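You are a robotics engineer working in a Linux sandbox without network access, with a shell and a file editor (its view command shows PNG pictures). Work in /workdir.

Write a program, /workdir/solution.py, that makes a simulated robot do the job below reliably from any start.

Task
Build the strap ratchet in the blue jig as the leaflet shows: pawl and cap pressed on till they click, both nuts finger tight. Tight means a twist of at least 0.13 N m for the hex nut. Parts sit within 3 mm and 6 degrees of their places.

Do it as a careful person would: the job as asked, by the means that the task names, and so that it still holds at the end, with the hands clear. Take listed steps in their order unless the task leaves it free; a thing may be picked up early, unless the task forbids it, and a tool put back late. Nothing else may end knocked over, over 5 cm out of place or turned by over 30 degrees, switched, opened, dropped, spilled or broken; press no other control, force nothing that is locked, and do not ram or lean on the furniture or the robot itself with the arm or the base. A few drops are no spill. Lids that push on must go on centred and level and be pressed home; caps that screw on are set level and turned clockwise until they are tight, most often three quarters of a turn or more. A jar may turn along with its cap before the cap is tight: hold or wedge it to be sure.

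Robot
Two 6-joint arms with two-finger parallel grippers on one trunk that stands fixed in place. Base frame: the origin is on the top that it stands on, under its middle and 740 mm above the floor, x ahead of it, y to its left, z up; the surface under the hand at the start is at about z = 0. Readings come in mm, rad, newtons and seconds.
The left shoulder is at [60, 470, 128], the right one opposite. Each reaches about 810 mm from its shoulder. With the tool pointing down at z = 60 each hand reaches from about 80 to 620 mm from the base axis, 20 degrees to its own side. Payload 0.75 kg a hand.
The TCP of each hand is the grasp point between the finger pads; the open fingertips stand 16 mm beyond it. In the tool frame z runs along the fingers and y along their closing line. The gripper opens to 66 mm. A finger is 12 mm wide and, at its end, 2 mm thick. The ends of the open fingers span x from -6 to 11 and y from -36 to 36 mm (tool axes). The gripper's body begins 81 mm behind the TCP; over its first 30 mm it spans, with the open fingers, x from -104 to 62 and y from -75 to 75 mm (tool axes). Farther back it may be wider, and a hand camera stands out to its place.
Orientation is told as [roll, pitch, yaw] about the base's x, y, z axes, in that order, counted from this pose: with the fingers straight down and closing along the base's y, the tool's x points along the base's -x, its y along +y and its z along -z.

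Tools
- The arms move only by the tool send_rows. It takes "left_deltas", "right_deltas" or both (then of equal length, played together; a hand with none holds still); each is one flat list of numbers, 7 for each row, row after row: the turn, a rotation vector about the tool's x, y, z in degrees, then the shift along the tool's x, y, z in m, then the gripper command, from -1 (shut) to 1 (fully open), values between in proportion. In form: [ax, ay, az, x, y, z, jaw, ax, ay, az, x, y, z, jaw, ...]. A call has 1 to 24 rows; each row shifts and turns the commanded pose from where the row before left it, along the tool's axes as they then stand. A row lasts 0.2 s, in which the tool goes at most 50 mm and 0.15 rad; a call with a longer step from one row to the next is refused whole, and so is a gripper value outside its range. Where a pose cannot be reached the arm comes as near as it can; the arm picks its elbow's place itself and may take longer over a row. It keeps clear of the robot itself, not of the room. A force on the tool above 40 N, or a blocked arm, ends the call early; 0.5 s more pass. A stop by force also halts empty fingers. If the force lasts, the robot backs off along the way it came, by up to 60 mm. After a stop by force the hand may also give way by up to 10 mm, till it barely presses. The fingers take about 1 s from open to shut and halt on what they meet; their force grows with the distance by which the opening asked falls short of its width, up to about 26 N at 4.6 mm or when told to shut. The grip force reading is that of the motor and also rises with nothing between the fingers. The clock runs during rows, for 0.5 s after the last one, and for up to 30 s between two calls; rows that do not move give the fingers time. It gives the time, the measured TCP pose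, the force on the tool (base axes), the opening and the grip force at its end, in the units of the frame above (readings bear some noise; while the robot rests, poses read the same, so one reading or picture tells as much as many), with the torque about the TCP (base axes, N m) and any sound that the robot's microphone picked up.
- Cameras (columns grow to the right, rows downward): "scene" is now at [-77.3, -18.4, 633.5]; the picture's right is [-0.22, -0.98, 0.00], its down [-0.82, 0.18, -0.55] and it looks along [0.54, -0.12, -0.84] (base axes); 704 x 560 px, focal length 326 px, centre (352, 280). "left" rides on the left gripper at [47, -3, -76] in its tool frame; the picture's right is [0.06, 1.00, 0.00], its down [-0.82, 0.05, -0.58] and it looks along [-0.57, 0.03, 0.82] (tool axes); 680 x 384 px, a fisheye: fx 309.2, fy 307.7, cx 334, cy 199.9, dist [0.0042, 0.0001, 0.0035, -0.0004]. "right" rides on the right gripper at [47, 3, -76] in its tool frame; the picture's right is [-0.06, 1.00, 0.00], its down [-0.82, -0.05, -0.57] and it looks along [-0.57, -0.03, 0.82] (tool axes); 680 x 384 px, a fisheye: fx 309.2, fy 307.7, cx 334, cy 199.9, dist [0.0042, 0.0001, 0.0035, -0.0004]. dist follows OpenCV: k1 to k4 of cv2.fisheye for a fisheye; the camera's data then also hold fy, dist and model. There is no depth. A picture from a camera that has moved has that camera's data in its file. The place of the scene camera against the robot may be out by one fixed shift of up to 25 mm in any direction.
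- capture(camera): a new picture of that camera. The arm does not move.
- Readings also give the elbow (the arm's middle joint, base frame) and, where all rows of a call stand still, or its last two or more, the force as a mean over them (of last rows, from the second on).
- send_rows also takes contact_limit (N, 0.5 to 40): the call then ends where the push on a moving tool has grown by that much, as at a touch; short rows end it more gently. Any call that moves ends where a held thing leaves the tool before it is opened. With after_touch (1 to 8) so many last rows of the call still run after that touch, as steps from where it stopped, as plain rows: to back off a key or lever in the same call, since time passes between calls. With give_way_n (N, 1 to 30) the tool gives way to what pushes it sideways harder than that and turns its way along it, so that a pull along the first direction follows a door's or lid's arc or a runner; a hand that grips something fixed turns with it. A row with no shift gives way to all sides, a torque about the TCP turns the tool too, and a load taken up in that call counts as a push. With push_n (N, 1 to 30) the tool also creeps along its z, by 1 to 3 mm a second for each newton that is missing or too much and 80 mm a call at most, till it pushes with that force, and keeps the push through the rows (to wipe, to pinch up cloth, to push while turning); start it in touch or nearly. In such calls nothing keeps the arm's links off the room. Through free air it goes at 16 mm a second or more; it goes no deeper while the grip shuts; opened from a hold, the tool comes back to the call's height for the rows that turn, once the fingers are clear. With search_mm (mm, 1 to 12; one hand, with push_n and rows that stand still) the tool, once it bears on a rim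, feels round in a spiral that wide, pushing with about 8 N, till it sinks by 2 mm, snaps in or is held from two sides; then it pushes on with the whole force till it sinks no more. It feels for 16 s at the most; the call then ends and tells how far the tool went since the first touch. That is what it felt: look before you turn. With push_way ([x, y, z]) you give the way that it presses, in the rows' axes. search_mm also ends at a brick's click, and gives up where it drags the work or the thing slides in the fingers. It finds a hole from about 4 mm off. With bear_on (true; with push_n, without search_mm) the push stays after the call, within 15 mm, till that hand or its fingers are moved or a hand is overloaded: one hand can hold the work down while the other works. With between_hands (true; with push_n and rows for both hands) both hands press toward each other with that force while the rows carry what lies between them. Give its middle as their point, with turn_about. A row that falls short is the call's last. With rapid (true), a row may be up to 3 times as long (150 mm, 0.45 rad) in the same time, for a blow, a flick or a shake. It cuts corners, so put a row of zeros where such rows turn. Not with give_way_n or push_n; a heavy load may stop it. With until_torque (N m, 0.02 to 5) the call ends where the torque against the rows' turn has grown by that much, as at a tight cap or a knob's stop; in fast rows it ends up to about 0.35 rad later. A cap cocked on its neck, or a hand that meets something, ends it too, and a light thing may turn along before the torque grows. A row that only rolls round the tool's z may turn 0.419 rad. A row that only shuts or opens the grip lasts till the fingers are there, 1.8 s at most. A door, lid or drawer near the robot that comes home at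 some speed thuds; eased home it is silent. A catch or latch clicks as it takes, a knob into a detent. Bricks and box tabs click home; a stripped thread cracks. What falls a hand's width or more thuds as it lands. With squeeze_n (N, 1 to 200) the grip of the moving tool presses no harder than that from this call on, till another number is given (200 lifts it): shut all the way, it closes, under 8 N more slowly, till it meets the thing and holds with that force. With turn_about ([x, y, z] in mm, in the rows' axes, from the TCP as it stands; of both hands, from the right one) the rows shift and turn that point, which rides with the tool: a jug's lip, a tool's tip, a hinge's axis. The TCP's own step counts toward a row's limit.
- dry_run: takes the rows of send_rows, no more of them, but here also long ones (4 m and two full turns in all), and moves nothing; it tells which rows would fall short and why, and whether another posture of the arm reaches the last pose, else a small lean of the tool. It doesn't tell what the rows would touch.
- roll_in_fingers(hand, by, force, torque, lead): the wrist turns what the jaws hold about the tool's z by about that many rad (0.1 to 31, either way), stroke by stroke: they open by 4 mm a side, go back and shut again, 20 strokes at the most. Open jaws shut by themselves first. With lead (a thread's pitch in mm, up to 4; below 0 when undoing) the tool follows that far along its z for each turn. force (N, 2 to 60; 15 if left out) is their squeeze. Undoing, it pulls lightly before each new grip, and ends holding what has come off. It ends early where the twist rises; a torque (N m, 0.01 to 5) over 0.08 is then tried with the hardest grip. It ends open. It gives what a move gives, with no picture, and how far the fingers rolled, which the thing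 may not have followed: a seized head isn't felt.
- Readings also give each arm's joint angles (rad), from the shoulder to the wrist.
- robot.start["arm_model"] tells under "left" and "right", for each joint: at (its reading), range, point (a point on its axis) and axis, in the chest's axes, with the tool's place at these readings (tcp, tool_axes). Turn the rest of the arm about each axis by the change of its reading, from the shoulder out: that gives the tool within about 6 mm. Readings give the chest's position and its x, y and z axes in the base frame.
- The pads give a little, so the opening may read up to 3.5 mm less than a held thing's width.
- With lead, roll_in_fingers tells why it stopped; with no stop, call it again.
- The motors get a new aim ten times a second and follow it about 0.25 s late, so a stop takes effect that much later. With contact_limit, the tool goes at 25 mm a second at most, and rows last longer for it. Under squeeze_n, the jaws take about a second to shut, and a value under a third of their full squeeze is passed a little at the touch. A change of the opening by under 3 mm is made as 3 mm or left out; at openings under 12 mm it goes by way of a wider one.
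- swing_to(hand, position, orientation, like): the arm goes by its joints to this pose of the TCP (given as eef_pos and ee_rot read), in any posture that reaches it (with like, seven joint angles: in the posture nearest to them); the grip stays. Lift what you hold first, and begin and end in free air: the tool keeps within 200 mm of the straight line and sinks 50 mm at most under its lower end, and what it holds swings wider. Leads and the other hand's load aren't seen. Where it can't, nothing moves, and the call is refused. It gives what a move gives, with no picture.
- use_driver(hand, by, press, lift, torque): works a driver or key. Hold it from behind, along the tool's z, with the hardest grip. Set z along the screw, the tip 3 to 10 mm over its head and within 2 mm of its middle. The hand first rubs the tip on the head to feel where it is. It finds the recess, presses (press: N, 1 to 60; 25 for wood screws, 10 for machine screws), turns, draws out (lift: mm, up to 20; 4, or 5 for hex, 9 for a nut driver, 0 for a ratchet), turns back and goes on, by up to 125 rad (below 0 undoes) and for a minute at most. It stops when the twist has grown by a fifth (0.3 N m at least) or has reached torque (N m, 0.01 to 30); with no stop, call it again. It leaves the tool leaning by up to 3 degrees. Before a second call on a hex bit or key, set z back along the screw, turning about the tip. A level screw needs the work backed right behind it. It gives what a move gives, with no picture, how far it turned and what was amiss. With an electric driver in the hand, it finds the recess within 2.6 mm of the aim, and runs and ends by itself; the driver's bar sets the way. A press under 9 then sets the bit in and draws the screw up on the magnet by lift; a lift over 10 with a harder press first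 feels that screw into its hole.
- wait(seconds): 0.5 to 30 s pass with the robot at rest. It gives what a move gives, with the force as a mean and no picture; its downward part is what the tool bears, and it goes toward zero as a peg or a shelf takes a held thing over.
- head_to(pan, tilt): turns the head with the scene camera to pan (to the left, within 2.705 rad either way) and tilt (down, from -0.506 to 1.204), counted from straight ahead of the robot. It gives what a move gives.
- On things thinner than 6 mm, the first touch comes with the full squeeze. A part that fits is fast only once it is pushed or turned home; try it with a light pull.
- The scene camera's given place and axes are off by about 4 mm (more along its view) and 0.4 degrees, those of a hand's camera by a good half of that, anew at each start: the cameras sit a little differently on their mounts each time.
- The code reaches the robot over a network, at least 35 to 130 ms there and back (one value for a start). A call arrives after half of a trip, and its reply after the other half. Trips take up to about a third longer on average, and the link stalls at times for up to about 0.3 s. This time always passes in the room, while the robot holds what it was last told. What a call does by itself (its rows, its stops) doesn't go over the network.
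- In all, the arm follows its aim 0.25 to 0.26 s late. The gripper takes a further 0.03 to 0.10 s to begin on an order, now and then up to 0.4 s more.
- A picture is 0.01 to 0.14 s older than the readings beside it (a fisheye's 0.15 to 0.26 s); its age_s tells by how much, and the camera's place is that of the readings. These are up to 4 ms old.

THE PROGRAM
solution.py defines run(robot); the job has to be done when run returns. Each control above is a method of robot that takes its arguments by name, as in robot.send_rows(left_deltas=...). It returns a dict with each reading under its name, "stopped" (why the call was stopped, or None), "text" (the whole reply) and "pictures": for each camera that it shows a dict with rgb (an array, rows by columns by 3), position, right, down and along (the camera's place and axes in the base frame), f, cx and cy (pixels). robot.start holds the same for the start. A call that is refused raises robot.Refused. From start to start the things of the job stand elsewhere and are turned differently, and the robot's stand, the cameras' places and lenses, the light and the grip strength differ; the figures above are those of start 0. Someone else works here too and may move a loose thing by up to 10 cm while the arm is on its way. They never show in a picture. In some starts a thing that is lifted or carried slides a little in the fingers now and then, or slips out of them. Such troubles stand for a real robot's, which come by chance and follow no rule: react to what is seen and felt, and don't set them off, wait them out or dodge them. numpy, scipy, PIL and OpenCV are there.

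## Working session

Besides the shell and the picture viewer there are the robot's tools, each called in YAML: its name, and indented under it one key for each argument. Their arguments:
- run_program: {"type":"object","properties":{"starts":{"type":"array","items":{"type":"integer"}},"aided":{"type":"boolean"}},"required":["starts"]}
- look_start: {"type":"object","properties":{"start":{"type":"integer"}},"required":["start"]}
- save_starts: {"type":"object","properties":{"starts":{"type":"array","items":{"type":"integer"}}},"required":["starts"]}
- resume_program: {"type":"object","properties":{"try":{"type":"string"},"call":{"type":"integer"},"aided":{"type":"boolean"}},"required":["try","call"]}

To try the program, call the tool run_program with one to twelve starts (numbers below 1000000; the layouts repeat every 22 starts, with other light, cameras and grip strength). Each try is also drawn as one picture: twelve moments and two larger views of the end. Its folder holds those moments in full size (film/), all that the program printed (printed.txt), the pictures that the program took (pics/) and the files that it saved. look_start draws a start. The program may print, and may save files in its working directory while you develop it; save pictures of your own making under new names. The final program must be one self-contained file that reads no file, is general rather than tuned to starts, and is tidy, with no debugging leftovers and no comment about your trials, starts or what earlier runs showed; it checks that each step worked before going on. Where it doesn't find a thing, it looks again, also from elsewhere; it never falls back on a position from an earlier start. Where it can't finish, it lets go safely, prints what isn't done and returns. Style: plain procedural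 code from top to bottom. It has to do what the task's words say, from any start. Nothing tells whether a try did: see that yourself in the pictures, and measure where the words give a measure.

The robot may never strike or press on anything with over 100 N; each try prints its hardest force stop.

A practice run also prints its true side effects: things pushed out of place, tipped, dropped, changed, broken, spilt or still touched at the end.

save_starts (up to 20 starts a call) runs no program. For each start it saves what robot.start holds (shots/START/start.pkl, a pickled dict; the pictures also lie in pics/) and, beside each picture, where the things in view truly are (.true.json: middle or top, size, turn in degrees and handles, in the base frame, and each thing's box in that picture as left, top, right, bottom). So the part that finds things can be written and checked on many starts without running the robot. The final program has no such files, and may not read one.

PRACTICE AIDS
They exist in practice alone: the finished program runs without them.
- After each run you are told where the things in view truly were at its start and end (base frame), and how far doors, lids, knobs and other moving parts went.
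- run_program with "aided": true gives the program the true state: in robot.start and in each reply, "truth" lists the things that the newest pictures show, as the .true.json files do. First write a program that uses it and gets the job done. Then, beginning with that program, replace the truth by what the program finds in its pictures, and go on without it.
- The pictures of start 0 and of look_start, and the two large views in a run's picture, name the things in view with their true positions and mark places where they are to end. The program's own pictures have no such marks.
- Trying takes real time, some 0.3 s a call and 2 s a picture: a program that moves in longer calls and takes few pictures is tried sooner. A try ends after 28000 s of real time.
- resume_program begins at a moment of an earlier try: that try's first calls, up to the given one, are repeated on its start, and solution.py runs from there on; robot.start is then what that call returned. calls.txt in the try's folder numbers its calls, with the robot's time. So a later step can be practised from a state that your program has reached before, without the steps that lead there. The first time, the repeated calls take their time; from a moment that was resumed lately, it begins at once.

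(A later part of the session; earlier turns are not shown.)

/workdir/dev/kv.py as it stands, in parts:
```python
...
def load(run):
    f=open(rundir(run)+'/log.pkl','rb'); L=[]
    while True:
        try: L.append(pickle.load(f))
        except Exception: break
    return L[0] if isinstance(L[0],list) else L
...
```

```bash
cd /workdir && cat src/e_find.py
```

```text
# ---------------------------------------------------------------- finding the parts

# The least and the most brightness, red over green and green over blue of a paint.
STEEL, BLACK = ((0.6, -0.2, -0.08), (9, 0.3, 0.3)), ((0, -0.2, -0.15), (1.05, 0.3, 0.3))
BRASS, SHEET_BRASS = ((0.4, -0.1, 0.45), (9, 0.65, 2)), ((0.3, -0.1, 0.32), (9, 0.65, 2))
ORANGE, RED = ((0.3, 0.7, 0.33), (9, 2, 2)), ((0.3, 0.55, -0.3), (9, 2, 0.33))
LYING = np.pi / 2

# Per part: its paint, the height and radii of its rings, the turns in which it looks different, and the tilts and
# spins with which it may rest when it does not stand. A part that could pass for a piece of another comes after it.
LOOKS = {
    "lower handle arm": (STEEL, 4, (11.45, 20), np.arange(36) * np.pi / 18, []),
    "lower frame plate": (SHEET_BRASS, 4, (11.45, 21), np.arange(36) * np.pi / 18, []),
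    "upper frame plate": (SHEET_BRASS, 4, (11.45, 21), np.arange(36) * np.pi / 18, []),
    "upper handle arm": (STEEL, 4, (11.45, 20), np.arange(36) * np.pi / 18, []),
    "wheel": (STEEL, 4, (11.4, 23), np.arange(36) * np.pi / 36, []),
    "spool": (STEEL, 9.8, (15,), np.arange(8) * np.pi / 8, [(LYING + 0.05, np.pi / 2)]),
    "grip": (ORANGE, 70, (6.2, 13.9), [0], [(LYING, 0)]),
    "sleeve": (BRASS, 54, (6.3, 9.45), [0], [(LYING, 0)]),
    "pawl": (RED, 12.9, (3.1, 8.9), ANY_TURN, [(LYING, 1.72), (LYING, -0.95)]),
    "cap": (BLACK, 11, (15.35,), [0], [(0.45, 0), (LYING, 0)]),
    "nut": (STEEL, 12, (6, 10.2), ANY_TURN[:4], list(product((0.4, 0.75), (0, np.pi / 6))) + [(LYING, np.pi / 6)]),
}
TABLE = np.array([(x, y, 0) for x in range(0, 650, 30) for y in range(-630, 631, 30)
                  if np.hypot(x - 60, abs(y) - 470) < 680], float)
SKINS = {name: skin(part, 3) for name, part in SHAPES.items()}

# Where the parts lie on their stands.
STANDS = ((BOARD, [("wheel", flat(x, 0, 21, a)) for x in (-60, 40) for a in HALF_TURNS]),
          (REST, [("lower handle arm", flat(-57.5, 110, 21, 0)), ("lower frame plate", flat(50, 35, 21, np.pi)),
                  ("upper frame plate", flat(50, -40, 21, np.pi)), ("upper handle arm", flat(-57.5, -115, 21, 0))]))


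def standing(without=None):
    """All that stands on the table, as pairs of shape and pose."""
    return (cell.furniture + [(cell.assembly, cell.jig)]
            + [(part.shape, part.pose) for part in cell.loose if part is not without])


def forget(part):
    cell.loose = [other for other in cell.loose if other is not part]


def painted(tones, paint):
    colours = np.concatenate([tones[..., :1], tones[..., 1:] / (tones[..., :1] + 0.1)], -1)
    return ((colours > paint[0]) & (colours < paint[1])).all(-1)


def from_above(picture):
    """The picture as a camera in its place would take it looking straight down: the rays, the tones and the edges,
    as vectors that turn twice as fast as the edges do."""
    tones = tones_of(picture)
    if "above" not in latest:
        steps = np.arange(-340, 340) / 300
        rays = np.stack(np.meshgrid(steps, steps, -1.0), -1)[:, :, 0]
        uv = pixels(picture, rays @ picture["eye"][:3, :3])
        inside = in_picture(picture, uv) & (size(rays) < 1.55)
        crop = np.ix_(inside.any(1), inside.any(0))
        tones = sample(tones, uv[crop])
        gx, gy = (cv2.Sobel(tones, cv2.CV_32F, *order) / 8 for order in ((1, 0), (0, 1)))
        edges = np.array([(gx * gx - gy * gy).sum(2), 2 * (gx * gy).sum(2)])
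        edges *= inside[crop] / (np.hypot(*edges) + (0.03 * (tones[..., 0] + 0.3)) ** 2)
        latest["above"] = rays[crop], tones, edges
    return latest["above"]


def best_spots(picture, scores, least, z):
    """The points at the height z where the scores, seen from above, have their peaks and nothing known stands."""
    eye, peaks = picture["eye"][:3, 3], (scores == cv2.dilate(scores, np.ones((21, 21)))) & (scores > least)
    points = eye + from_above(picture)[0][peaks][np.argsort(-scores[peaks])] * (eye[2] - z)
    points = points[~hidden(apply(inv(picture["eye"]), points), np.zeros(3), before_camera(picture, standing()))][:8]
    known = [(part.shape, part.pose) for part in cell.loose]
    return [point for point in points if clearance(point[None], known) > 0][:4]


def ring_spots(picture, radii, z):
    radii = np.array(radii) * 300 / (picture["eye"][2, 3] - z)
    x, y = np.meshgrid(*[np.arange(-int(radii.max()) - 3, int(radii.max()) + 4)] * 2)
    band = sum(np.exp(-((np.hypot(x, y) - r) / 1.2) ** 2) / r for r in radii)
    kernels = np.array([x * x - y * y, 2 * x * y]) * band / band.sum() / (x * x + y * y + 1e-6)
    scores = sum(cv2.filter2D(edges, -1, kernel) for edges, kernel in zip(from_above(picture)[2], kernels))
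    return best_spots(picture, scores, 0.42 if len(radii) > 1 else 0.28, z)


def paint_spots(picture, paint):
    _, tones, edges = from_above(picture)
    share, detail, *common = (cv2.GaussianBlur(image.astype(np.float32), (0, 0), 2000 / picture["eye"][2, 3])
                              for image in (painted(tones, paint), np.hypot(*edges), *edges))
    return best_spots(picture, share * (detail - np.hypot(*common)), 0.03, 10)


def middle_of(part):
    return apply(part.pose, part.shape["middle"])


def lowest(name, T):
    return apply(T, SHAPES[name]["corners"])[:, 2].min()


def shape_at(name, T):
    return LYING_SPOOL if name == "spool" and tilt_of(T) > 1 else SHAPES[name]


def fit_part(picture, name, T, things, tilt=0.005):
    """Fits a loose part from a rough pose, trying its turns. Returns the pose and the share of its edges found."""
    part, doubt = shape_at(name, T), restate(spread(8, [tilt, tilt, 0.25]), pose(turn=T[:3, :3].T))
    best = measure(picture, part, T, doubt, things, (6, 4, 2))
    if name in ("spool", "wheel") and tilt_of(T) < 1 and best[2] > 0.4:
        turned = search(picture, part, [best[0] @ pose(turn=k * np.pi / 14 * Z) for k in range(-7, 7)], 0, things)
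        best = max([best] + [measure(picture, part, U, doubt, things, (4, 2)) for _, U in turned[:2]],
                   key=lambda fit: fit[2])
    return best[0], best[2]


def at_rest(name, T):
    """The pose T, righted, laid flat or set on its head where it is nearly so."""
    tilt = tilt_of(T)
    rest = 0 if tilt < 0.6 else tilt if tilt < 1.2 else LYING + 0.05 * (name == "spool") if tilt < 2.5 else np.pi
    return about(apply(T, SHAPES[name]["middle"]), (rest - tilt) * unit(np.cross(Z, T[:3, 2]))) @ T


def turned_over(name):
    return about(SHAPES[name]["middle"], np.pi * X)


def fit_resting(picture, name, T, things):
    """Fits a loose part that stands or lies flat, or leans where that fits much better."""
    held, sure = fit_part(picture, name, at_rest(name, T), things)
    free, found = fit_part(picture, name, T, things, 0.15)
    leans = found > sure + 0.15 and size(turn_of(free @ inv(held))[:2]) > 0.06
    return (free, found) if leans else (at_rest(name, held), sure)


def paint_shows(picture, name, T, others=()):
    """The share of the part at T that is in view, if the picture has the part's paint there; else 0."""
    points = apply(inv(picture["eye"]) @ T, SKINS[name])
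    uv = pixels(picture, points)
    shown = in_picture(picture, uv) & ~hidden(points, np.zeros(3), before_camera(picture, others))
    return shown.any() and shown.mean() * painted(np.median(sample(tones_of(picture), uv[shown]), 0), LOOKS[name][0])


def likeness(picture, name, T, found):
    """How well the picture shows the part at T, of whose edges that share was found."""
    part, shown = shape_at(name, T), paint_shows(picture, name, T)
    if shown < 0.6 or clearance(apply(T, SKINS[name]), [(JIG, cell.jig)], 0) < -4:
        return 0.0
    upper = dict(part, edges=part["edges"][part["edges"][:, 2] > 4.5])
    if len(upper["edges"]) and found > 0.6 and tilt_of(T) < 1:
        if measure(picture, upper, T, spread(0.3, 0.003), reaches=(2,))[2] < 0.55:
            return 0.0
    return found + 0.08 * ("lower" in name) - 0.2 * (1 - shown)


def upright_finds(picture, name):
    """The score, name, pose and camera's place for each place where the picture may show the part standing."""
    (_, height, radii, turns, _), finds = LOOKS[name], []
    floor = 14 if height == 4 else 4
    for spot in ring_spots(picture, radii, floor + height):
        for _, T in search(picture, SHAPES[name], [flat(*spot[:2], floor, a) for a in turns], 0)[:1]:
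            T, found = fit_part(picture, name, T, standing())
            finds.append((likeness(picture, name, T, found), name, levelled(T), picture["eye"][:3, 3]))
    return finds


def judge(picture, name, T):
    """The same for one rough pose."""
    T, found = fit_resting(picture, name, T, standing())
    return likeness(picture, name, T, found) * (-12 < lowest(name, T) < 30), name, T, picture["eye"][:3, 3]


def tipped_finds(picture, name, T):
    """The same for the poses near a rough one, also tipped a little, as on the edge of a stand."""
    guesses = [T @ about(SHAPES[name]["middle"], turn) for turn in product((0, 0.13, -0.13), (0, 0.13, -0.13), [0])]
    return [judge(picture, name, U) for U in [T] + [U for _, U in search(picture, shape_at(name, T), guesses, 24)[:3]]]


def fallen_finds(picture, name, spots):
    """The same for the part lying or leaning at these spots, a long one also with either of its ends there."""
    part, finds = SHAPES[name], []
    ends = np.unique(np.array([-1, 0, 1]) * max(part["middle"][2] - 12, 0))
    stances = [pose(turn=Rotation.from_euler("ZYZ", (a, *stance)).as_matrix()) @ pose(end * Z - part["middle"])
               for a in np.arange(0, 2 * np.pi, 0.131 if len(ends) > 1 else 0.262) for stance in LOOKS[name][4]
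               for end in ends]
    for spot in spots if stances else ():
        guesses = [moved(T, (*spot[:2], -lowest(name, T))) for T in stances]
        reach = int(3500 / size(spot - picture["eye"][:3, 3]))
        finds += [judge(picture, name, T) for _, T in search(picture, shape_at(name, stances[0]), guesses, reach)[:4]]
    return finds


def sort_out(finds, names, least):
    """The parts of these names that the finds show, each in a place of its own, and the names that are left."""
    parts, names = [], list(names)
    for score, name, T, eye in sorted(finds, key=lambda find: (list(LOOKS).index(find[1]), -find[0])):
        if name in names and score > least:
            middle = apply(T, [SHAPES[name]["middle"]])
            others = cell.furniture + [(part.shape, part.pose) for part in cell.loose + parts]
            taken = any(size((T - part.pose)[:2, 3]) < 6 for part in cell.loose + parts)
            if not taken and clearance(middle, others) > 8 and not hidden(middle, eye, others)[0]:
                parts.append(SimpleNamespace(name=name, shape=SHAPES[name], pose=T))
                parts[-1].score = score  #D
                names.remove(name)
    return parts, names


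def in_view(picture, points):
    """Which points of the table the picture shows from near and from steeply above."""
    local, cover = apply(inv(picture["eye"]), points), before_camera(picture, cell.furniture)
    seen = in_picture(picture, pixels(picture, local), 28) & (size(local) < min(1.3 * picture["eye"][2, 3], 450))
    for aside in (-22 * X, 22 * X, 22 * Y):
        seen[seen] = ~hidden(local[seen] + aside, np.zeros(3), cover)
    return seen


def find_stands(pictures):
    """Finds the board and the rest from the parts that lie on them."""
    for stand, slots in STANDS:
        guesses = [levelled(part.pose @ inv(slot)) for part in cell.loose for name, slot in slots if name == part.name]
        if guesses:
            points = apply(guesses[0], skin(stand, 40))
            views = sorted(pictures, key=lambda picture: -in_view(picture, points).sum())[:3]
            fits = [[measure(picture, stand, T, spread([3, 3, 1], [0.002, 0.002, 0.02]), standing(), (6, 3))
                     for picture in views] for T in guesses]
            say("stand", np.array([sum(fit[2] for fit in some) for some in fits]))  #D
            T = max(max(fits, key=lambda some: sum(fit[2] for fit in some)), key=lambda fit: fit[2])[0]
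            cell.stands.append((stand, flat(*T[:2, 3], 0, yaw_of(T))))


def list_views(lens):
    """The poses from which the hands can look down on the table, each with the points of it that it shows."""
    cell.views = []
    for arm, far, angle, turn in product(arms.values(), range(170, 600, 100), np.arange(-0.7, 1.8, 0.35), (0, 1.3, -1.3)):
        heading = -arm.side * angle
        T = viewpoint(arm, apply(flat(*arm.shoulder[:2], 0, heading), far * X), heading + turn, 330, slant=0.2)
        if T is not None and passable(arm, T):
            seen = in_view(dict(lens, eye=T @ arm.mount, cover=fingers(inv(arm.mount), OPEN)), TABLE)
            cell.views.append(SimpleNamespace(hand=arm.hand, pose=T, seen=seen, worth=1.0))


def look_from(arm, T):
    use(arm)
    arm.jaw = OPEN
    travel(arm, T)
    return look(arm)


def look_at(point, distance, arm=None):
    """A picture of the point from near, taken with this arm if it can, else with the nearer one."""
    for arm in sorted(arms.values(), key=lambda each: (each is not arm, size(point - each.shoulder))):
        for turn in (0, 0.8, -0.8, 1.6, -1.6):
            T = viewpoint(arm, point, bearing(arm, point) + turn, distance, slant=0.25)
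            if T is not None and passable(arm, T):
                return look_from(arm, T)
    return None


def sweep(names, unseen, pictures):
    """Adds to the pictures till the parts are found standing or the unseen points of the table have been seen.
    Returns the names of those not found, and all the finds."""
    finds, tried, hand = [], set(), None
    for picture in pictures:
        unseen = unseen & ~in_view(picture, TABLE)
    while True:
        parts, missing = sort_out(finds, names, 0.77)
        jobs = [job for job in product(range(len(pictures)), sorted(missing)) if job not in tried]
        view = max(cell.views, key=lambda view: (view.seen & unseen).sum() * view.worth * (1 + (view.hand == hand)))
        if jobs:
            tried.add(jobs[0])
            finds += upright_finds(pictures[jobs[0][0]], jobs[0][1])
        elif missing and (view.seen & unseen).sum() > 2:
            pictures.append(look_from(arms[view.hand], view.pose))
            keep("scan", pictures[-1])  #D
            hand, view.worth, unseen = view.hand, view.worth / 3, unseen & ~view.seen & ~in_view(pictures[-1], TABLE)
        else:
            cell.loose += parts
            say("sweep", len(pictures), "unseen", unseen.sum(), "missing", missing, " ".join("%s %.2f" % (p.name[:7], p.score) for p in parts))  #D
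            return missing, finds


def look_closer(name, hints, pictures, least):
    """Takes a near look at the hints, and where the pictures may show the part lying or leaning. Returns whether it
    is found."""
    for picture in pictures:
        if LOOKS[name][4]:
            hints = hints + fallen_finds(picture, name, paint_spots(picture, LOOKS[name][0]))
        else:
            hints = hints + [hint for find in upright_finds(picture, name) for hint in tipped_finds(picture, *find[1:3])]
    for hint in sort_out(hints, [name] * 5, 0.6)[0]:
        picture = look_at(middle_of(hint), 190)
        if picture:
            finds = tipped_finds(picture, name, hint.pose) + upright_finds(picture, name)
            finds += fallen_finds(picture, name, [middle_of(hint)])
            parts = sort_out(finds, [name], np.clip(least + 0.78 - hint.score, 0.58, least))[0]
            say("hint", name, "%.2f" % hint.score, middle_of(hint), "near", " ".join("%.2f/%.0f" % (f[0], 57.3 * tilt_of(f[2])) for f in finds)); keep("hint", picture, name=name, T=(parts or [hint])[0].pose)  #D
            if parts:
                cell.loose += parts
                return True
    return False


def seek(names, near=None, pictures=()):
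    """Finds the parts of these names: first round the point `near`, then all over the table."""
    rounds = [(160, 0.78)] * (near is not None) + [(np.inf, 0.78), (np.inf, 0.68)]
    for radius, least in rounds:
        pictures = list(pictures)
        names, finds = sweep(names, size((TABLE - (0 if near is None else near))[:, :2]) < radius, pictures)
        if not cell.stands:
            find_stands(pictures)
        names, pictures = [name for name in names if not look_closer(name, finds, pictures, least)], ()
        if not names:
            return
    raise Failure("not found: " + ", ".join(names))
```

```bash
cd /workdir && cat src/f_plan.py src/g_hand.py
```

```text
# ---------------------------------------------------------------- choosing a grasp

LEANS = (0, 0.17, -0.17, 0.35, -0.35, 0.52, -0.52)
# With other leans these parts would hide their seats from the camera.
FINE_LEANS = {"spool": LEANS[:6], "lower handle arm": LEANS[:4] + LEANS[5:6], "pawl": LEANS[:5], "nut": (0,)}
STEEP_LEANS = tuple(side * lean for lean in (0.7, 0.85, 1.0, 1.3, 1.57, 1.85) for side in (1, -1))

# Per part: the point between the pads, the height of the fingertips, the width there and the tool's turns on the part.
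GRASPS = {
    "spool": ((0, 0, 36), 24, 22, [a for a in ANY_TURN if abs(np.sin(a)) < 0.8]),
    "lower handle arm": ((115, 0, 28), 16, 12, [a for a in ANY_TURN if abs(np.sin(a)) > 0.9]),
    "wheel": ((0, 0, 2), -3.5, 48, [a + np.pi / 14 for a in np.arange(14) * np.pi / 7]),
    "lower frame plate": ((24, 0, 46), 34, 34, HALF_TURNS),
    "grip": ((0, 0, 30), 18, 28, ANY_TURN),
    "sleeve": ((0, 0, 28), 16, 19, ANY_TURN),
    "upper frame plate": ((46, 0, 2), -4, 37, HALF_TURNS),
    "upper handle arm": ((52, 0, 2), -4, 36, HALF_TURNS),
    "cap": ((0, 0, 7), 2.5, 31, ANY_TURN),
    "pawl": ((0, 0, 8.5), 4.5, 18, [a for a in ANY_TURN if np.cos(a + 0.35) < -0.8]),
    "nut": ((0, 0, 7), 2.5, 19, np.arange(6) * np.pi / 3),
}
PAD_X, TIP_Z = 3.8, 15.8


def grasp_pose(point, tips, turn, lean, pad=PAD_X):
    """The tool's pose that has the point between the pads and the lowest corner of the fingertips at this height, or
    no lower where the tool leans far."""
    corner = 5.2 * abs(np.sin(lean)) + 1.5 * (abs(lean) > 1.2)
    beyond = (point[2] - tips - corner) / np.cos(lean) if abs(lean) < 0.6 else 6
    height = max(point[2], tips + corner + beyond * np.cos(lean))
    return flat(*point[:2], height, turn) @ pose(turn=-lean * Y) @ pose(turn=DOWN) @ pose((-pad, 0, beyond - TIP_Z))


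def passable(arm, T):
    """Whether the arm keeps clear of its own base and of the camera's pole round this pose."""
    if joints(arm, T)[2] < 2.3 and size(T[:2, 3]) > 200:
        return True
    if size(T[:2, 3]) < 200 and leeway(arm, descent(arm, T, 200)).min() < 8:
        return False
    T = moved(T, 4 * unit((arm.shoulder - T[:3, 3]) * [1, 1, 0]) - 5 * Z)
    over, there = (joints(arm, U) - arm.offsets for U in (raised(arm, T, 200), T))
    aims = [forward(arm, q) for q in [*np.linspace(joints(arm, arm.aim), over, 6)[1:], there]]
    answer = robot.dry_run(**rows_for(arm, arm.aim, aims))["text"]
    return "fall short" not in answer or "other arm" in answer


def room(T, opening, things, rise=60):
    """How far the gripper stays from the things on its way straight down to T."""
    points = apply(T, gripper_points(opening))
    if points[:, 2].min() < -4 or apply(T, BODY_SKIN)[:, 2].min() < 8:
        return 0
    return clearance(np.vstack([points + z * Z for z in np.linspace(0, rise, 4)]), things, 12)


def grasps(name, leans, T):
    """The tool's poses on a part that is taken or set down at the height and with the tilt of T."""
    point, tips, _, turns = GRASPS[name]
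    if tips < 0 and T[2, 3] < 15:
        tips, leans = -0.5, [lean for lean in leans if abs(lean) < 0.2 or tilt_of(T) > 0.3]
    if tilt_of(T) > 1.2:
        turns = np.arctan2(T[2, 1], T[2, 0]) + HALF_TURNS
    return np.array([grasp_pose(point, tips, turn, lean, 0 if name == "nut" and not lean else PAD_X)
                     for turn, lean in product(turns, leans)])


def awkward_grasps(name, T):
    """Grasps that are good enough to get a part out of a tight spot: toward an end, at any turn, or canted."""
    half = SHAPES[name]["middle"][2]
    if tilt_of(T) > 2.5:
        return turned_over(name) @ grasps(name, STEEP_LEANS[:6], np.eye(4))
    if tilt_of(T) > 1.2:
        ends = [0] + [k * half - GRASPS[name][0][2] for k in (0.4, 1.6) if half > 25]
        spins = (0, 0.15, -0.15, 0.3, -0.3) if name in ("grip", "sleeve", "spool", "cap") else (0,)
        return np.array([pose(along * Z, spin * Z) @ G for along, spin in product(ends, spins)
                         for G in grasps(name, LEANS + STEEP_LEANS, T)])
    if name in ("spool", "pawl"):
        return np.array([pose(turn=a * Z) @ G for a in ANY_TURN[::6] for G in grasps(name, LEANS[:5], T)])
    return np.array([pose(along * X) @ G @ about(TIP_Z * Z, cant * X) for G in grasps(name, LEANS[:3], T)
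                     for along in ((0, -25, 32) if "upper" in name else (0,)) for cant in (0, 0.13, -0.13, 0.25, -0.25)])


def effort(arm, places, holds, rise):
    """How ill it suits the arm to come down on each of the places (rows) with each of the grasps (columns)."""
    T = np.array(places)[:, None] @ holds
    lean, cant = np.arccos(np.clip(-T[..., 2, 2], -1, 1)), np.abs(T[..., 2, 1])
    return strain(arm, T) + strain(arm, moved(T, rise * Z)) + np.where(lean < 1.1, 1.25 * lean + 3 * cant, np.inf)


def weariness(arm, poses):
    """A due for each of the poses that the hand has tried in vain, or nearly so, more than once in this step."""
    count = np.zeros(len(poses))
    for T in (T for hand, T in cell.tried if hand == arm.hand):
        alike = (poses[:, :3, :3] * T[:3, :3]).sum((1, 2)) > 2.95
        count += (size(poses[:, :3, 3] - T[:3, 3]) < 30) * (1 + alike)
    return (count - 2).clip(0)


def jaw_for(part):
    """How far the fingers open to come down round the part."""
    return OPEN if 0.1 < tilt_of(part.pose) < 1.2 and part.shape["middle"][2] > 25 else min(GRASPS[part.name][2] + 12, OPEN)


def plan(part, holds, places, dues, rise):
    """The best way to take the part with one of the grasps to one of the places, each with its due, from `rise` above.
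    Returns its cost, and the arm, the grasp and the place."""
    hands, width = list(arms.values()), GRASPS[part.name][2]
    costs = np.array([effort(arm, [part.pose], holds, 35) + effort(arm, places, holds, rise)
                      + weariness(arm, part.pose @ holds) + np.reshape(dues, (-1, 1)) for arm in hands])
    things, best, rooms = standing(part) + cell.stands, (np.inf, None), {}
    for h, p, g in zip(*np.unravel_index(np.argsort(costs, None), costs.shape)):
        arm, P, G = hands[h], places[p], holds[g]
        if costs[h, p, g] >= best[0]:
            break
        if (h, g) not in rooms:
            gap = room(part.pose @ G, jaw_for(part), things)
            rooms[h, g] = gap if gap > 1 and passable(arm, part.pose @ G) else 0
        if rooms[h, g] and costs[h, p, g] + 6 / rooms[h, g] - 0.5 < best[0]:
            gap = min(rooms[h, g], 3 + room(P @ G, min(width + 8, OPEN), things, rise))
            if gap > 3 or gap == rooms[h, g]:
                if costs[h, p, g] + 6 / gap - 0.5 < best[0] and passable(arm, P @ G):
                    best = (costs[h, p, g] + 6 / gap - 0.5, (arm, G, P))
    return best


def free_spots(part, stance):
    """The poses in which the part, tilted as in `stance`, rests clear of everything on the table, each with a due for
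    being near something or far away."""
    middle = apply(stance, part.shape["middle"])
    stance = moved(stance, -np.r_[middle[:2], lowest(part.name, stance)])
    things, outline, spots, dues = standing(part) + cell.stands, skin(part.shape, 12), [], []
    for x, y in product(range(125, 520, 35), range(-420, 421, 35)):
        for yaw in ANY_TURN[::2] if clearance(np.array([(x, y, 5)]), things) > 20 else ():
            gap = clearance(apply(flat(x, y, 0, yaw) @ stance, outline), things, 60)
            if gap > 18:
                spots.append(flat(x, y, 0, yaw) @ stance)
                far = size(((x, y, 0) - middle_of(part))[:2])
                dues.append(40 / gap + far / 500 + 2 * (far < 25))
    return np.array(spots), np.array(dues)


def relay_spots(part, stance, holds, places, dues, rise):
    """The free spots that best suit going on with one of the grasps to one of the places, and their dues."""
    spots, own = free_spots(part, stance)
    costs = np.array([(effort(arm, places, holds, rise) + dues[:, None]).min(0) + effort(arm, spots, holds, 35)
                      for arm in arms.values()]).min(0)
    own += costs.min(1)
    some, things = np.argsort(own)[:500], standing(part) + cell.stands
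    for k in some if tilt_of(stance) > 1.2 else ():
        own[k] += 5 * (room(spots[k] @ holds[costs[k].argmin()], OPEN, things) < 8)
    return spots[some], own[some]


def plans(part, places, rise):
    """The best ways to take the part to one of the places: straight there, else to stand on the table first, else to
    lie or stand better on it before that. What is upside down is laid on its side first."""
    name, tilt, dues = part.name, tilt_of(part.pose), np.zeros(len(places))
    leans, stance = FINE_LEANS.get(name, LEANS), pose(turn=part.pose[:3, :3] if tilt < 2.5 else LYING * Y)
    yield plan(part, grasps(name, leans, part.pose), places, dues, rise)
    spots, dues = relay_spots(part, np.eye(4), grasps(name, leans, np.eye(4)), places, dues, rise)
    holds = grasps(name, LEANS + STEEP_LEANS * int(tilt > 0.3), stance)
    yield plan(part, holds, spots, dues, 25)
    if tilt > 1.2:
        spots, dues = relay_spots(part, at_rest(name, stance), holds, spots, dues, 25)
    yield plan(part, awkward_grasps(name, part.pose), moved(spots, 6 * Z), dues, 25)


def choose(name, places, rise):
    """The part of this name that gets to one of the places best, the stops that it needs on the table, and the way.
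    Where a part lies and both its ends are alike, either may count as its top."""
    options = []
    for part in (part for part in cell.loose if part.name == name):
        alike = [pose(turn=a * Z) for a in (ANY_TURN[::6] if tilt_of(part.pose) > 2.5 else [0])]
        if name in ("grip", "sleeve", "nut") and tilt_of(part.pose) > 1.2:
            alike.append(turned_over(name))
        for T in part.pose @ np.array(alike):
            part.pose = T
            for stops, (cost, way) in enumerate(plans(part, places, rise)):
                options.append((cost + 3 * stops + size(T[:3, 3] - places[0][:3, 3]) / 500, T, part, stops, way))
                if cost < 6:
                    break
    _, T, part, stops, way = min(options, key=lambda option: option[0])
    part.pose = T
    if not way:
        forget(part)
        raise Trouble(f"no hand can get at the {name}")
    return part, stops, way


# ---------------------------------------------------------------- taking and setting down

def held_pose(arm):
    return tool(arm) @ arm.grasp


def see_part(picture, part):
    """Measures a loose part anew, from near. Returns whether it is there."""
    things, eye, middle, T = standing(part), picture["eye"][:3, 3], part.shape["middle"], part.pose
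    for reach in (40, 10):
        guesses = [about(apply(T, middle), a * Z) @ T for a in (0, -0.07, 0.07)]
        for _, U in search(picture, shape_at(part.name, T), guesses, reach, things)[:1]:
            ray, turned = apply(U, middle) - eye, flat(0, 0, 0, yaw_of(U @ inv(T))) @ T
            T = moved(turned, eye + ray * (middle_of(part) - eye)[2] / ray[2] - apply(turned, middle))
    T, found = fit_resting(picture, part.name, T, things)
    if part.name == "cap" and tilt_of(T) < 0.3:
        mouth = dict(part.shape, edges=loop(CAP_MOUTH))
        if measure(picture, mouth, T @ turned_over("cap"), spread(0.7, 0.01), things, (4, 2))[2] > 0.45:
            T = T @ turned_over("cap")
    say("seen", part.name, "found %.2f tilt %.0f" % (found, 57.3 * tilt_of(T)), six(inv(part.pose) @ T) * DEG); keep("seen " + part.name, picture, T=T, name=part.name)  #D
    if found > 0.5:
        part.pose = T
    return found > 0.5


def see_around(picture, part):
    """Measures anew what stands next to the part."""
    for other in cell.loose:
        if other is not part and clearance(apply(part.pose, [GRASPS[part.name][0]]), [(other.shape, other.pose)], 60) < 60:
            T, found = fit_part(picture, other.name, other.pose, standing(other))
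            if found > 0.7 and tilt_of(other.pose) < 0.01:
                other.pose = levelled(T)
    for k, (stand, T) in enumerate(cell.stands):
        T, _, found = measure(picture, stand, T, spread([3, 3, 2], [0.002, 0.002, 0.01]), standing(), (8, 5, 2))
        if found > 0.6:
            cell.stands[k] = stand, levelled(T)


def see_held(arm, picture):
    """Measures how the part sits in the fingers, where it may have turned or slid down. Returns whether it shows."""
    name, part, others = arm.held.name, shape_at(arm.held.name, held_pose(arm)), [(cell.assembly, cell.jig)]
    T, pads, point = held_pose(arm), tool(arm) @ pose((PAD_X, 0, 10)), np.array(GRASPS[name][0])
    near, wide = (restate(spread(*doubt), inv(T) @ pads) for doubt in (([1.5, 0.7, 1.5], [0.02, 0.05, 0.04]),
                                                                       ([3, 1, 3], [0.08, 0.15, 0.15])))
    best = measure(picture, part, T, near, others, (8, 5, 3, 2))
    drops = np.arange(-9, part["corners"][:, 2].max() - apply(inv(T), pads[:3, 3])[2] + 8, 3)
    spins = np.arange(-9, 10) * 0.1 if name in ("pawl", "nut", "wheel", "lower handle arm") else ()
    for count in range(4):
        last, U = best, best[0]
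        guesses = [pads @ pose((x, 0, z), b * Y) @ inv(pads) @ U
                   for x, z in ((0, 0), (0, -4), (0, 4), (-3, 0), (3, 0)) for b in np.arange(-3, 4) * 0.1]
        guesses += [U @ pose(-drop * Z) for drop in drops] + [U @ about(point, a * Z) for a in spins]
        if count == 1 and best[2] < 0.55:
            guesses = [pads @ pose(turn=b * Y) @ inv(pads) @ T @ pose(-drop * Z)
                       for drop in drops for b in np.arange(-12, 13) * 0.1]
        fits = [measure(picture, part, guess, wide, others, (8, 5, 3, 2))
                for _, guess in search(picture, part, guesses, 6 * (count > 0), others)[:8]]
        best = max(fits + [last], key=lambda fit: fit[2] + (0.06 - 0.04 * (count > 0)) * (fit is last))
        if best is last and (count or best[2] > 0.55):
            break
    say("  held found %.2f" % best[2], six(inv(pads) @ best[0] @ inv(T) @ pads) * DEG, "w", arm.opening, "rounds", count); keep("hand " + arm.held.name, picture, T=best[0], name=arm.held.name, was=T)  #D
    if best[2] > 0.45:
        arm.grasp = inv(tool(arm)) @ best[0] @ pose(turn=-yaw_of(inv(T) @ best[0]) * (name == "spool") * Z)
    return best[2] > 0.45


def holds_well(arm, swing=0.3):
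    """Looks whether the part still sits in the fingers much as it did."""
    before = inv(arm.grasp)
    shows = see_held(arm, look(arm))
    slide = apply(arm.grasp @ before, (PAD_X, 0, 10)) - (PAD_X, 0, 10)
    return shows and size(slide) < 9 and size(turn_of(before @ arm.grasp)[:2]) < swing


def home_in(arm, T, point):
    """Steers the tool's `point` down to where it lies at T, or till it bears on something. Returns how far above
    that it stays."""
    for count in range(7):
        off = apply(tool(arm), point) - apply(T, point)
        say("   down", off, "lag %.1f" % lag(arm))  #D
        if off[2] < 1.2 and size(off[:2]) < 0.9 + 0.15 * count or lag(arm) > 7:
            break
        steer(arm, moved(T, max(off[2] - 5, 0) * Z), point)
    return apply(tool(arm), point)[2] - apply(T, point)[2]


def take(arm, part, G, swing):
    """Picks the part up with the grasp G, in which it may swing by so much. Returns False where a near look calls for
    another plan, or where the part slid and has been put back."""
    (point, _, width, _), before = GRASPS[part.name], part.pose
    top = apply(before, part.shape["corners"])[:, 2].max()
    picture = look_from(arm, raised(arm, before @ G, max((before @ G)[2, 3] + 55, top + 35)))
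    cell.spot = middle_of(part)
    if not see_part(picture, part):
        forget(part)
        return False
    see_around(picture, part)
    T, change, arm.jaw = part.pose @ G, six(inv(before @ G) @ part.pose @ G), jaw_for(part)
    if size(change[:3]) > 15 or size(change[3:]) > 0.15 or room(T, arm.jaw, standing(part) + cell.stands) < 0.5:
        return False
    come_to(arm, moved(T, 4 * Z))
    short, arm.grasp = home_in(arm, T, np.array([PAD_X, 0, 10])), inv(G)
    if short < 4:
        if apply(T, gripper_points(0))[:, 2].min() < 1:
            sink(arm, part.pose, -5, 2.5, 2)
            shift(arm, max(lag(arm) - 1, 0) * Z, rest=0)
        set_jaw(arm, 0)
    forget(part)
    say("closed", arm.opening, "short %.1f" % short)  #D
    if not -6 < arm.opening - width < 3.5:
        raise Trouble(f"the fingers missed the {part.name}")
    arm.grasp, arm.held, part.width = inv(tool(arm)) @ part.pose, part, arm.opening
    arm.grasp = moved(arm.grasp, -apply(arm.grasp, point)[1] * Y)
    rise(arm, 35)
    if not holds_well(arm, swing):
        say("SLID")  #D
        lay_down(arm)
    return arm.held is not None


def above(arm, target):
    """How far the held part is above its target."""
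    return held_pose(arm)[2, 3] - target[2, 3]


def lead(arm, target, up):
    """One small move of the held part toward the place `up` above its target."""
    steer(arm, moved(target, up * Z) @ inv(arm.grasp), arm.grasp[:3, 3])
    status(arm, target, "   lead %.0f" % up)  #D


def sink(arm, target, to, step=3.0, firm=3.5):
    """Lowers the held part till it is `to` above its target, or till it bears on something so that the tool stays
    behind by `firm`. Returns whether it got there."""
    free = max(lag(arm), 0)
    while above(arm, target) > to:
        before = above(arm, target)
        depth = min(step, before - to + 2)
        if not shift(arm, -depth * Z, 8):
            return False
        status(arm, target, "   sink")  #D
        if before - above(arm, target) > max(0.6 * depth, depth - 4):
            free = max(lag(arm), 0)
        elif lag(arm) - free > firm:
            return False
    return True


def let_go(arm):
    """Opens the fingers and lifts them clear of the part."""
    part, arm.held = arm.held, None
    part.pose = at_rest(part.name, held_pose(arm))
    cell.spot = middle_of(part)
    shift(arm, max(lag(arm), 0) * Z, rest=0)
    set_jaw(arm, arm.opening + 10)
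    rise(arm, max(apply(part.pose, part.shape["corners"])[:, 2].max() + 30 - tool(arm)[2, 3], 45))
    return part


def hover(arm, T):
    """Carries the held part to a little above T."""
    T = T @ inv(arm.grasp)
    travel(arm, raised(arm, T, T[2, 3] + 30))


def set_down(arm, spot):
    """Stands the held part on the table."""
    hover(arm, moved(spot, 12 * Z))
    if see_held(arm, look(arm)):
        T = moved(spot, 12 * Z) @ inv(arm.grasp)
        if strain(arm, T) == np.inf or not room(moved(T, -4 * Z), arm.opening, []):
            raise Trouble(f"the {arm.held.name} has turned in the fingers")
        come_to(arm, T)
    sink(arm, spot, -8, 4, 2.5)
    cell.loose.append(let_go(arm))


def fetch(name, places, rise):
    """Takes a part of this name with a grasp that suits one of the places, if need be by way of the table.
    Returns the arm and the place."""
    for _ in range(9):
        find_missing()
        part, stops, (arm, G, place) = choose(name, places, rise)
        say("=====", name, "stops", stops, arm.hand, "from", middle_of(part).round(), "tilt %.0f" % (57.3 * tilt_of(part.pose)), "lean %.0f" % (180 - 57.3 * tilt_of(G)), "turn %.0f" % (57.3 * yaw_of(G @ pose(turn=DOWN))), "to", place[:3, 3].round(), joints(arm, place @ G))  #D
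        cell.tried.append((arm.hand, part.pose @ G))
        if take(arm, part, G, 0.6 if stops else 0.3):
            if not stops:
                return arm, place
            set_down(arm, place)
    raise Trouble(f"the {name} cannot be taken")


def back_off(arm):
    """Gets the hand up and free. What it holds goes back on the table: upright, else lying, else as it hangs."""
    if not arm.held:
        set_jaw(arm, max(arm.opening + 10, 30))
    rise(arm, max(235 - tool(arm)[2, 3], 1))
    if arm.held:
        part, G = arm.held, inv(arm.grasp)
        part.pose, across = held_pose(arm), unit(G[:3, 1] * [1, 1, 0])
        lying = [at_rest(part.name, pose(turn=k * LYING * across)) for k in (1, -1) if LOOKS[part.name][4]]
        for stance in [pose()] + lying + [part.pose]:
            spots, dues = free_spots(part, stance)
            dues += effort(arm, spots, G[None], 25)[:, 0]
            for k in np.argsort(dues)[:min(np.isfinite(dues).sum(), 60)]:
                if room(moved(spots[k] @ G, 8 * Z), OPEN, standing() + cell.stands) > 3 and passable(arm, spots[k] @ G):
                    return set_down(arm, spots[k])
        set_down(arm, spots[dues.argmin()])


def lay_down(arm):
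    """Lowers what the hand holds right where it is, and lets go of it when it rests."""
    if arm.held:
        sink(arm, pose(), 30, 20)
        sink(arm, pose(), -50, 5)
        cell.loose.append(let_go(arm))
```

```bash
cd /workdir && cat dev/t_y1.py && cat src/z_dev.py && cat trials/t16.py && cat dev/kv.py && cat dev/mkres.py && ls runs | tail -40
```

```text
from kv import *
import os,re
for d in sorted(glob.glob('/workdir/runs/04[67]_*')):
    run=os.path.basename(d); C=calls(run)
    cks=[int(m.group(1)) for m in re.finditer(r'\[(\d+) \d+s\] checkpoint built',open(d+'/log.txt').read())]
    if len(cks)<9: continue
    out=[];last=None; 
    for n,c in enumerate(C):
        for t in c[2].get('truth') or ():
            if t['name']=='slotted spool': last=t['yaw']
        if n in cks: out.append('%3.0f'%(np.degrees(wrap(np.radians(last+90),np.pi))))
    print('%-12s'%run,' '.join(out))


# ================================================================ DEV ONLY
import pickle as _pk, os as _os, time as _time
np.set_printoptions(precision=2, suppress=True, linewidth=200)
DEG = np.array([1, 1, 1, 57.3, 57.3, 57.3])


class _Log:
    f = None
    def append(s, x):
        s.f = s.f or open("log.pkl", "wb")
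        _pk.dump(x, s.f); s.f.flush()


LOG = _Log()


class Logged:
    def __init__(s, r):
        s.r = r; s.start = r.start; s.Refused = r.Refused; s.n = 0; s.truth = r.start.get("truth"); s.clock = r.start["clock"]
        LOG.append(("start", {}, r.start))

    def __getattr__(s, name):
        def call(**k):
            reply = getattr(s.r, name)(**k)
            s.n += 1
            LOG.append((name, k, {a: b for a, b in reply.items() if a != "pictures"}))
            if reply.get("truth"): s.truth = reply["truth"]
            s.clock = reply.get("clock", s.clock)
            if name != "dry_run" and (reply.get("stopped") or any("reach" in key for key in reply)):
                print("   !!", s.n, name, reply.get("stopped"), [(key, reply[key]) for key in reply if "reach" in key])
            for key in reply:
                if "sound" in key or "hear" in key: print("   SOUND", s.n, key, reply[key])
            return reply
        return call


def say(*a):
    print("[%d %.0fs]" % (robot.n, robot.clock), *a)


def status(arm, target, tag):
    say(tag, six(inv(target) @ held_pose(arm)) * DEG, "pull", (goal(arm)[:3, 3] - tool(arm)[:3, 3]).round(1))


def checkpoint(name):
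    _pk.dump(dict(arms=arms, cell=cell, n=robot.n), open("ck_%s.pkl" % name, "wb"))
    say("checkpoint", name)


def restore(path):
    d = _pk.load(open(path, "rb")); arms.update(d["arms"]); cell.__dict__.update(d["cell"].__dict__); robot.n = d["n"]


def keep(tag, picture, **k):
    LOG.append(("keep", tag, dict({a: b for a, b in picture.items() if a not in ("tones", "slopes", "cover", "above")}, n=robot.n,
                                  arms=_pk.loads(_pk.dumps(arms)), **k)))


final_run = run


def run(real):
    global robot
    import sys
    robot = Logged(real); out = sys.stdout; sys.stdout = open("log.txt", "w", buffering=1); t0 = _time.time()
    try:
        trial()
    except Exception:
        import traceback; print(traceback.format_exc())
    say("end", "wall %.0f cpu %.0f rss %d" % (_time.time() - t0, _time.process_time(), __import__("resource").getrusage(0).ru_maxrss // 1000))
    sys.stdout = out; print(open("log.txt").read()[-130:])


def trial():
    final_run(robot)
import sys,pickle,glob
sys.path.insert(0,'/workdir/dev')
import core
from core import *
import viz
np.set_printoptions(precision=2,suppress=True,linewidth=200)
DEG=np.array([1,1,1,57.3,57.3,57.3])
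def rundir(n): return (glob.glob(f'/workdir/runs/{n}') or sorted(glob.glob(f'/workdir/runs/{n}*')))[-1]
def load(run):
    f=open(rundir(run)+'/log.pkl','rb'); L=[]
    while True:
        try: L.append(pickle.load(f))
        except Exception: break
    return L[0] if isinstance(L[0],list) else L
def keeps(run):
    L=load(run); out=[]
    for l in L:
        if l[0]=='keep':
            p=dict(l[2]); p['tag']=l[1]
            a=[a for a in p['arms'].values() if size((tool(a)@a.mount)[:3,3]-p['eye'][:3,3])<1]
            p['arm']=a[0] if a else None
            p['cover']=fingers(inv(a[0].mount),a[0].opening) if a else []
            out.append(p)
    return out
def ov(p,things,s=3,crop=None,pad=20,label=None):
    im=viz.overlay(p,[(a,inv(p['eye'])@T) for a,T in things],p['cover'],s,crop,pad).copy()
    cv2.putText(im,label or f"{p.get('n')} {p.get('tag')}",(3,14),0,0.5,(255,255,0),1); return im
def raw(p,crop=(0,0,680,384),s=2): return ov(p,[],s,crop)
import json
FULL = {"spool": "slotted spool", "wheel": "toothed wheel", "grip": "handle grip", "sleeve": "spacer sleeve", "cap": "spool cap", "pawl": "locking pawl", "nut": "hex nut","board":"ratchet parts board","rest":"plate rest"}
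def truth(s,name): return [t for t in json.load(open(f'/workdir/shots/{s%22}/pics/000_scene.true.json'))['things'] if t['name']==FULL.get(name,name)]
def survey(run):
    """scan pictures with the converged calibration"""
    d=pickle.load(open(rundir(run)+'/ck_cal.pkl','rb')); K=[p for p in keeps(run) if p['tag'] in('scan','sight','scene')]
    arms.update(d['arms']); cell.__dict__.update(d['cell'].__dict__); fit_arms(); out=[]
    for p in K:
        if p['tag']=='scene': cell.scene=p; continue
        if p['arm'] is None: continue
        a=arms[p['arm'].hand]; a.told=p['arm'].told; p['eye']=tool(a)@a.mount; p['cover']=fingers(inv(a.mount),66); p['hand']=a.hand; out.append(p)
    return out
def around(p,P,r=40,s=4):
    u=pixels(p,apply(inv(p['eye']),P)).astype(int); return raw(p,(max(u[0]-r,0),max(u[1]-r,0),u[0]+r,u[1]+r),s)
def sees(p,P):
    c=apply(inv(p['eye']),np.array([P],float)); return in_picture(p,pixels(p,c),15)[0] and not hidden(c,np.zeros(3),p['cover'])[0]

def calls(run):
    """calls[n] = (name, args, reply) of call n (1-based)"""
    return [e for e in load(run) if e[0]!='keep']
"""mkres.py RUN:CALL:CK:STEPS[:drop] ... -> trials/r20.py (a resume trial that picks its case by the clock)"""
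import sys,re
cases={}
for a in sys.argv[1:]:
    run,call,ck,steps,*drop=a.split(':')
    line=[l for l in open(f'/workdir/runs/{run}/calls.txt') if l.split()[0]==call][0]
    cases[float(line.split()[1])]=(run,int(call),ck,int(steps),bool(drop))
open('/workdir/trials/r20.py','w').write('''

CASES = %r


def trial():
    run, call, ck, steps, drop = CASES[min(CASES, key=lambda t: abs(t - robot.start["clock"]))]
    restore("/workdir/runs/%%s/ck_%%s.pkl" %% (run, ck)); robot.n = call
    take_in(robot.start)
    if drop:
        name = STEPS[len(cell.built)][0]
        forget(next(p for p in cell.loose if p.name == name))
        for arm in arms.values():
            arm.held, arm.jaw = None, OPEN
            aim_anew(arm)
        cell.spot = min((tool(arm)[:3, 3] for arm in arms.values()), key=lambda p: abs(p[1]))
    for name, mate, place, turns, entry in STEPS[len(cell.built):][:steps]:
        turn = do_step(name, mate, place, turns, entry)
        cell.built.append((SHAPES[name], flat(*seat(place, mate)[:3, 3], turn)))
        cell.assembly = joined([(JIG, np.eye(4))] + cell.built)
        checkpoint("built%%d" %% len(cell.built))
'''%cases)
print(cases)
046_start13
046_start14
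046_start16
046_start20
046_start3
046_start37
046_start38
046_start41
046_start50
046_start8
046_start9
047_start11
047_start13
047_start17
047_start20
047_start21
047_start3
047_start37
047_start38
047_start5
047_start50
047_start8
047_start9
048_start38
049_start9
050_start9
051_start21
052_start37
053_start51
053_start52
053_start53
053_start54
053_start55
053_start56
053_start57
053_start58
053_start59
053_start60
053_start61
053_start62
```

```bash
cd /workdir && cd dev && python3 t_y1.py 2>&1 | tail -30; ls ../runs/053_start53; cat ../runs/053_start53/printed.txt | tail -30
```

```text
046_start12    0   1   1   1   1   1   2   1   1   1   2   2   2
046_start13    0   0  -1  -1  -1  -1   0   0   0  -1  -1   0   1
046_start14    1   0   0   0   0   0   0   0   0   0   0   0   0
046_start16    0   0   0   0   1   0   0   1   1   1   1   1   1
046_start3    -1   0   0   0   0   0   0   0   0   0   0   0   1
046_start38    0   0   0   0   0   0   0   0   0   0   0   1   1
046_start41   -1   0   0   0   0   0   0  -1  -1
046_start9     0   0   0   0   0   0   0   0   0  -1   0
047_start11    0   0   1   1   1   0   0   0   0   0   0   1   2
047_start13    0   2   1   4   4   4   4   4   4   5   4   5   5
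047_start17    1   1   2   2   2   3   2   3   3   1   2   2   2
047_start20    2   2   2   2   2   2   3   3   3   4   4   5   4
047_start3    -1  -1  -1   0   0   0   0   0   0   0   0  -1  -1
047_start50   -1   0  -1  -1  -1   0   0  -1  -1
047_start8    -1  -1  -1  -1  -1  -1  -1  -1  -1  -2  -2  -2  -5
047_start9     0   0   0   0   0   0   0   0   0
calls.txt
ck_built1.pkl
ck_built10.pkl
ck_built11.pkl
ck_built12.pkl
ck_built13.pkl
ck_built2.pkl
ck_built3.pkl
ck_built4.pkl
ck_built5.pkl
ck_built6.pkl
ck_built7.pkl
ck_built8.pkl
ck_built9.pkl
ck_held0.pkl
ck_held1.pkl
ck_held10.pkl
ck_held11.pkl
ck_held12.pkl
ck_held2.pkl
ck_held3.pkl
ck_held4.pkl
ck_held5.pkl
ck_held6.pkl
ck_held7.pkl
ck_held8.pkl
ck_held9.pkl
ck_survey.pkl
film
film.png
log.pkl
log.txt
pics
printed.txt
solution.py
n 0.06 [0.   0.15 0.31 0.37] w 18.2
[682 1195s] checkpoint built13
The ratchet is built.
[688 1209s] end wall 1699 cpu 96 rss 219
```

```bash
cd /workdir && cat shots/0/pics/000_scene.true.json | python3 -c "
import json,sys
d=json.load(sys.stdin)
for k,v in d.items():
    if k!='things': print(k,v)
for t in d['things']: print({k:v for k,v in t.items() if k not in('box',)})
" | cut -c1-400
```

```text
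time_s 0.0
{'name': 'slotted spool', 'centre': [380.0, -170.0, 49.0], 'size': [30.0, 30.0, 98.0], 'yaw': -60.0, 'tilt': 0, 'foot_top_z': [0.0, 98.0]}
{'name': 'lower handle arm', 'centre': [314.0, 179.0, 67.0], 'size': [150.0, 40.0, 93.0], 'yaw': -99.0, 'tilt': 0, 'foot_top_z': [21.0, 114.0]}
{'name': 'toothed wheel', 'centre': [273.0, -335.0, 23.0], 'size': [49.0, 49.0, 4.0], 'yaw': -77.0, 'tilt': 0, 'foot_top_z': [21.0, 25.0]}
{'name': 'lower frame plate', 'centre': [239.0, 185.0, 59.0], 'size': [136.0, 42.0, 76.0], 'yaw': -99.0, 'tilt': 0, 'foot_top_z': [21.0, 97.0]}
{'name': 'spacer sleeve', 'centre': [12.0, -147.0, 27.0], 'size': [19.0, 19.0, 54.0], 'yaw': -35.0, 'tilt': 0, 'foot_top_z': [0.0, 54.0]}
{'name': 'handle grip', 'centre': [441.0, -263.0, 14.0], 'size': [28.0, 28.0, 70.0], 'yaw': 101.0, 'tilt': 90, 'foot_top_z': [-4.0, 31.0]}
{'name': 'upper frame plate', 'centre': [165.0, 196.0, 28.0], 'size': [136.0, 42.0, 14.0], 'yaw': -99.0, 'tilt': 0, 'foot_top_z': [21.0, 35.0]}
{'name': 'toothed wheel', 'centre': [296.0, -432.0, 23.0], 'size': [49.0, 49.0, 4.0], 'yaw': -77.0, 'tilt': 0, 'foot_top_z': [21.0, 25.0]}
{'name': 'upper handle arm', 'centre': [92.0, 213.0, 23.0], 'size': [150.0, 40.0, 4.0], 'yaw': -99.0, 'tilt': 0, 'foot_top_z': [21.0, 25.0]}
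{'name': 'locking pawl', 'centre': [130.0, -181.0, 7.0], 'size': [40.0, 22.0, 13.0], 'yaw': 145.0, 'tilt': 0, 'foot_top_z': [0.0, 13.0]}
{'name': 'spool cap', 'centre': [291.0, -500.0, 16.0], 'size': [31.0, 31.0, 13.0], 'yaw': 32.0, 'tilt': 0, 'foot_top_z': [9.0, 22.0]}
{'name': 'hex nut', 'centre': [343.0, -43.0, 6.0], 'size': [19.0, 22.0, 12.0], 'yaw': 50.0, 'tilt': 0, 'foot_top_z': [0.0, 12.0]}
{'name': 'hex nut', 'centre': [340.0, -87.0, 6.0], 'size': [19.0, 22.0, 12.0], 'yaw': -139.0, 'tilt': 0, 'foot_top_z': [0.0, 12.0]}
{'name': 'plate rest', 'centre': [205.0, 193.0, 11.0], 'size': [180.0, 300.0, 21.0], 'yaw': -99.0, 'tilt': 0, 'foot_top_z': [0.0, 21.0]}
{'name': 'leaflet', 'centre': [519.0, -18.0, 133.0], 'size': [420.0, 193.0, 265.0], 'yaw': -88.0, 'tilt': 0, 'foot_top_z': [0.0, 265.0]}
{'name': 'ratchet parts board', 'centre': [287.0, -393.0, 14.0], 'size': [210.0, 250.0, 27.0], 'yaw': -77.0, 'tilt': 0, 'foot_top_z': [0.0, 27.0]}
```

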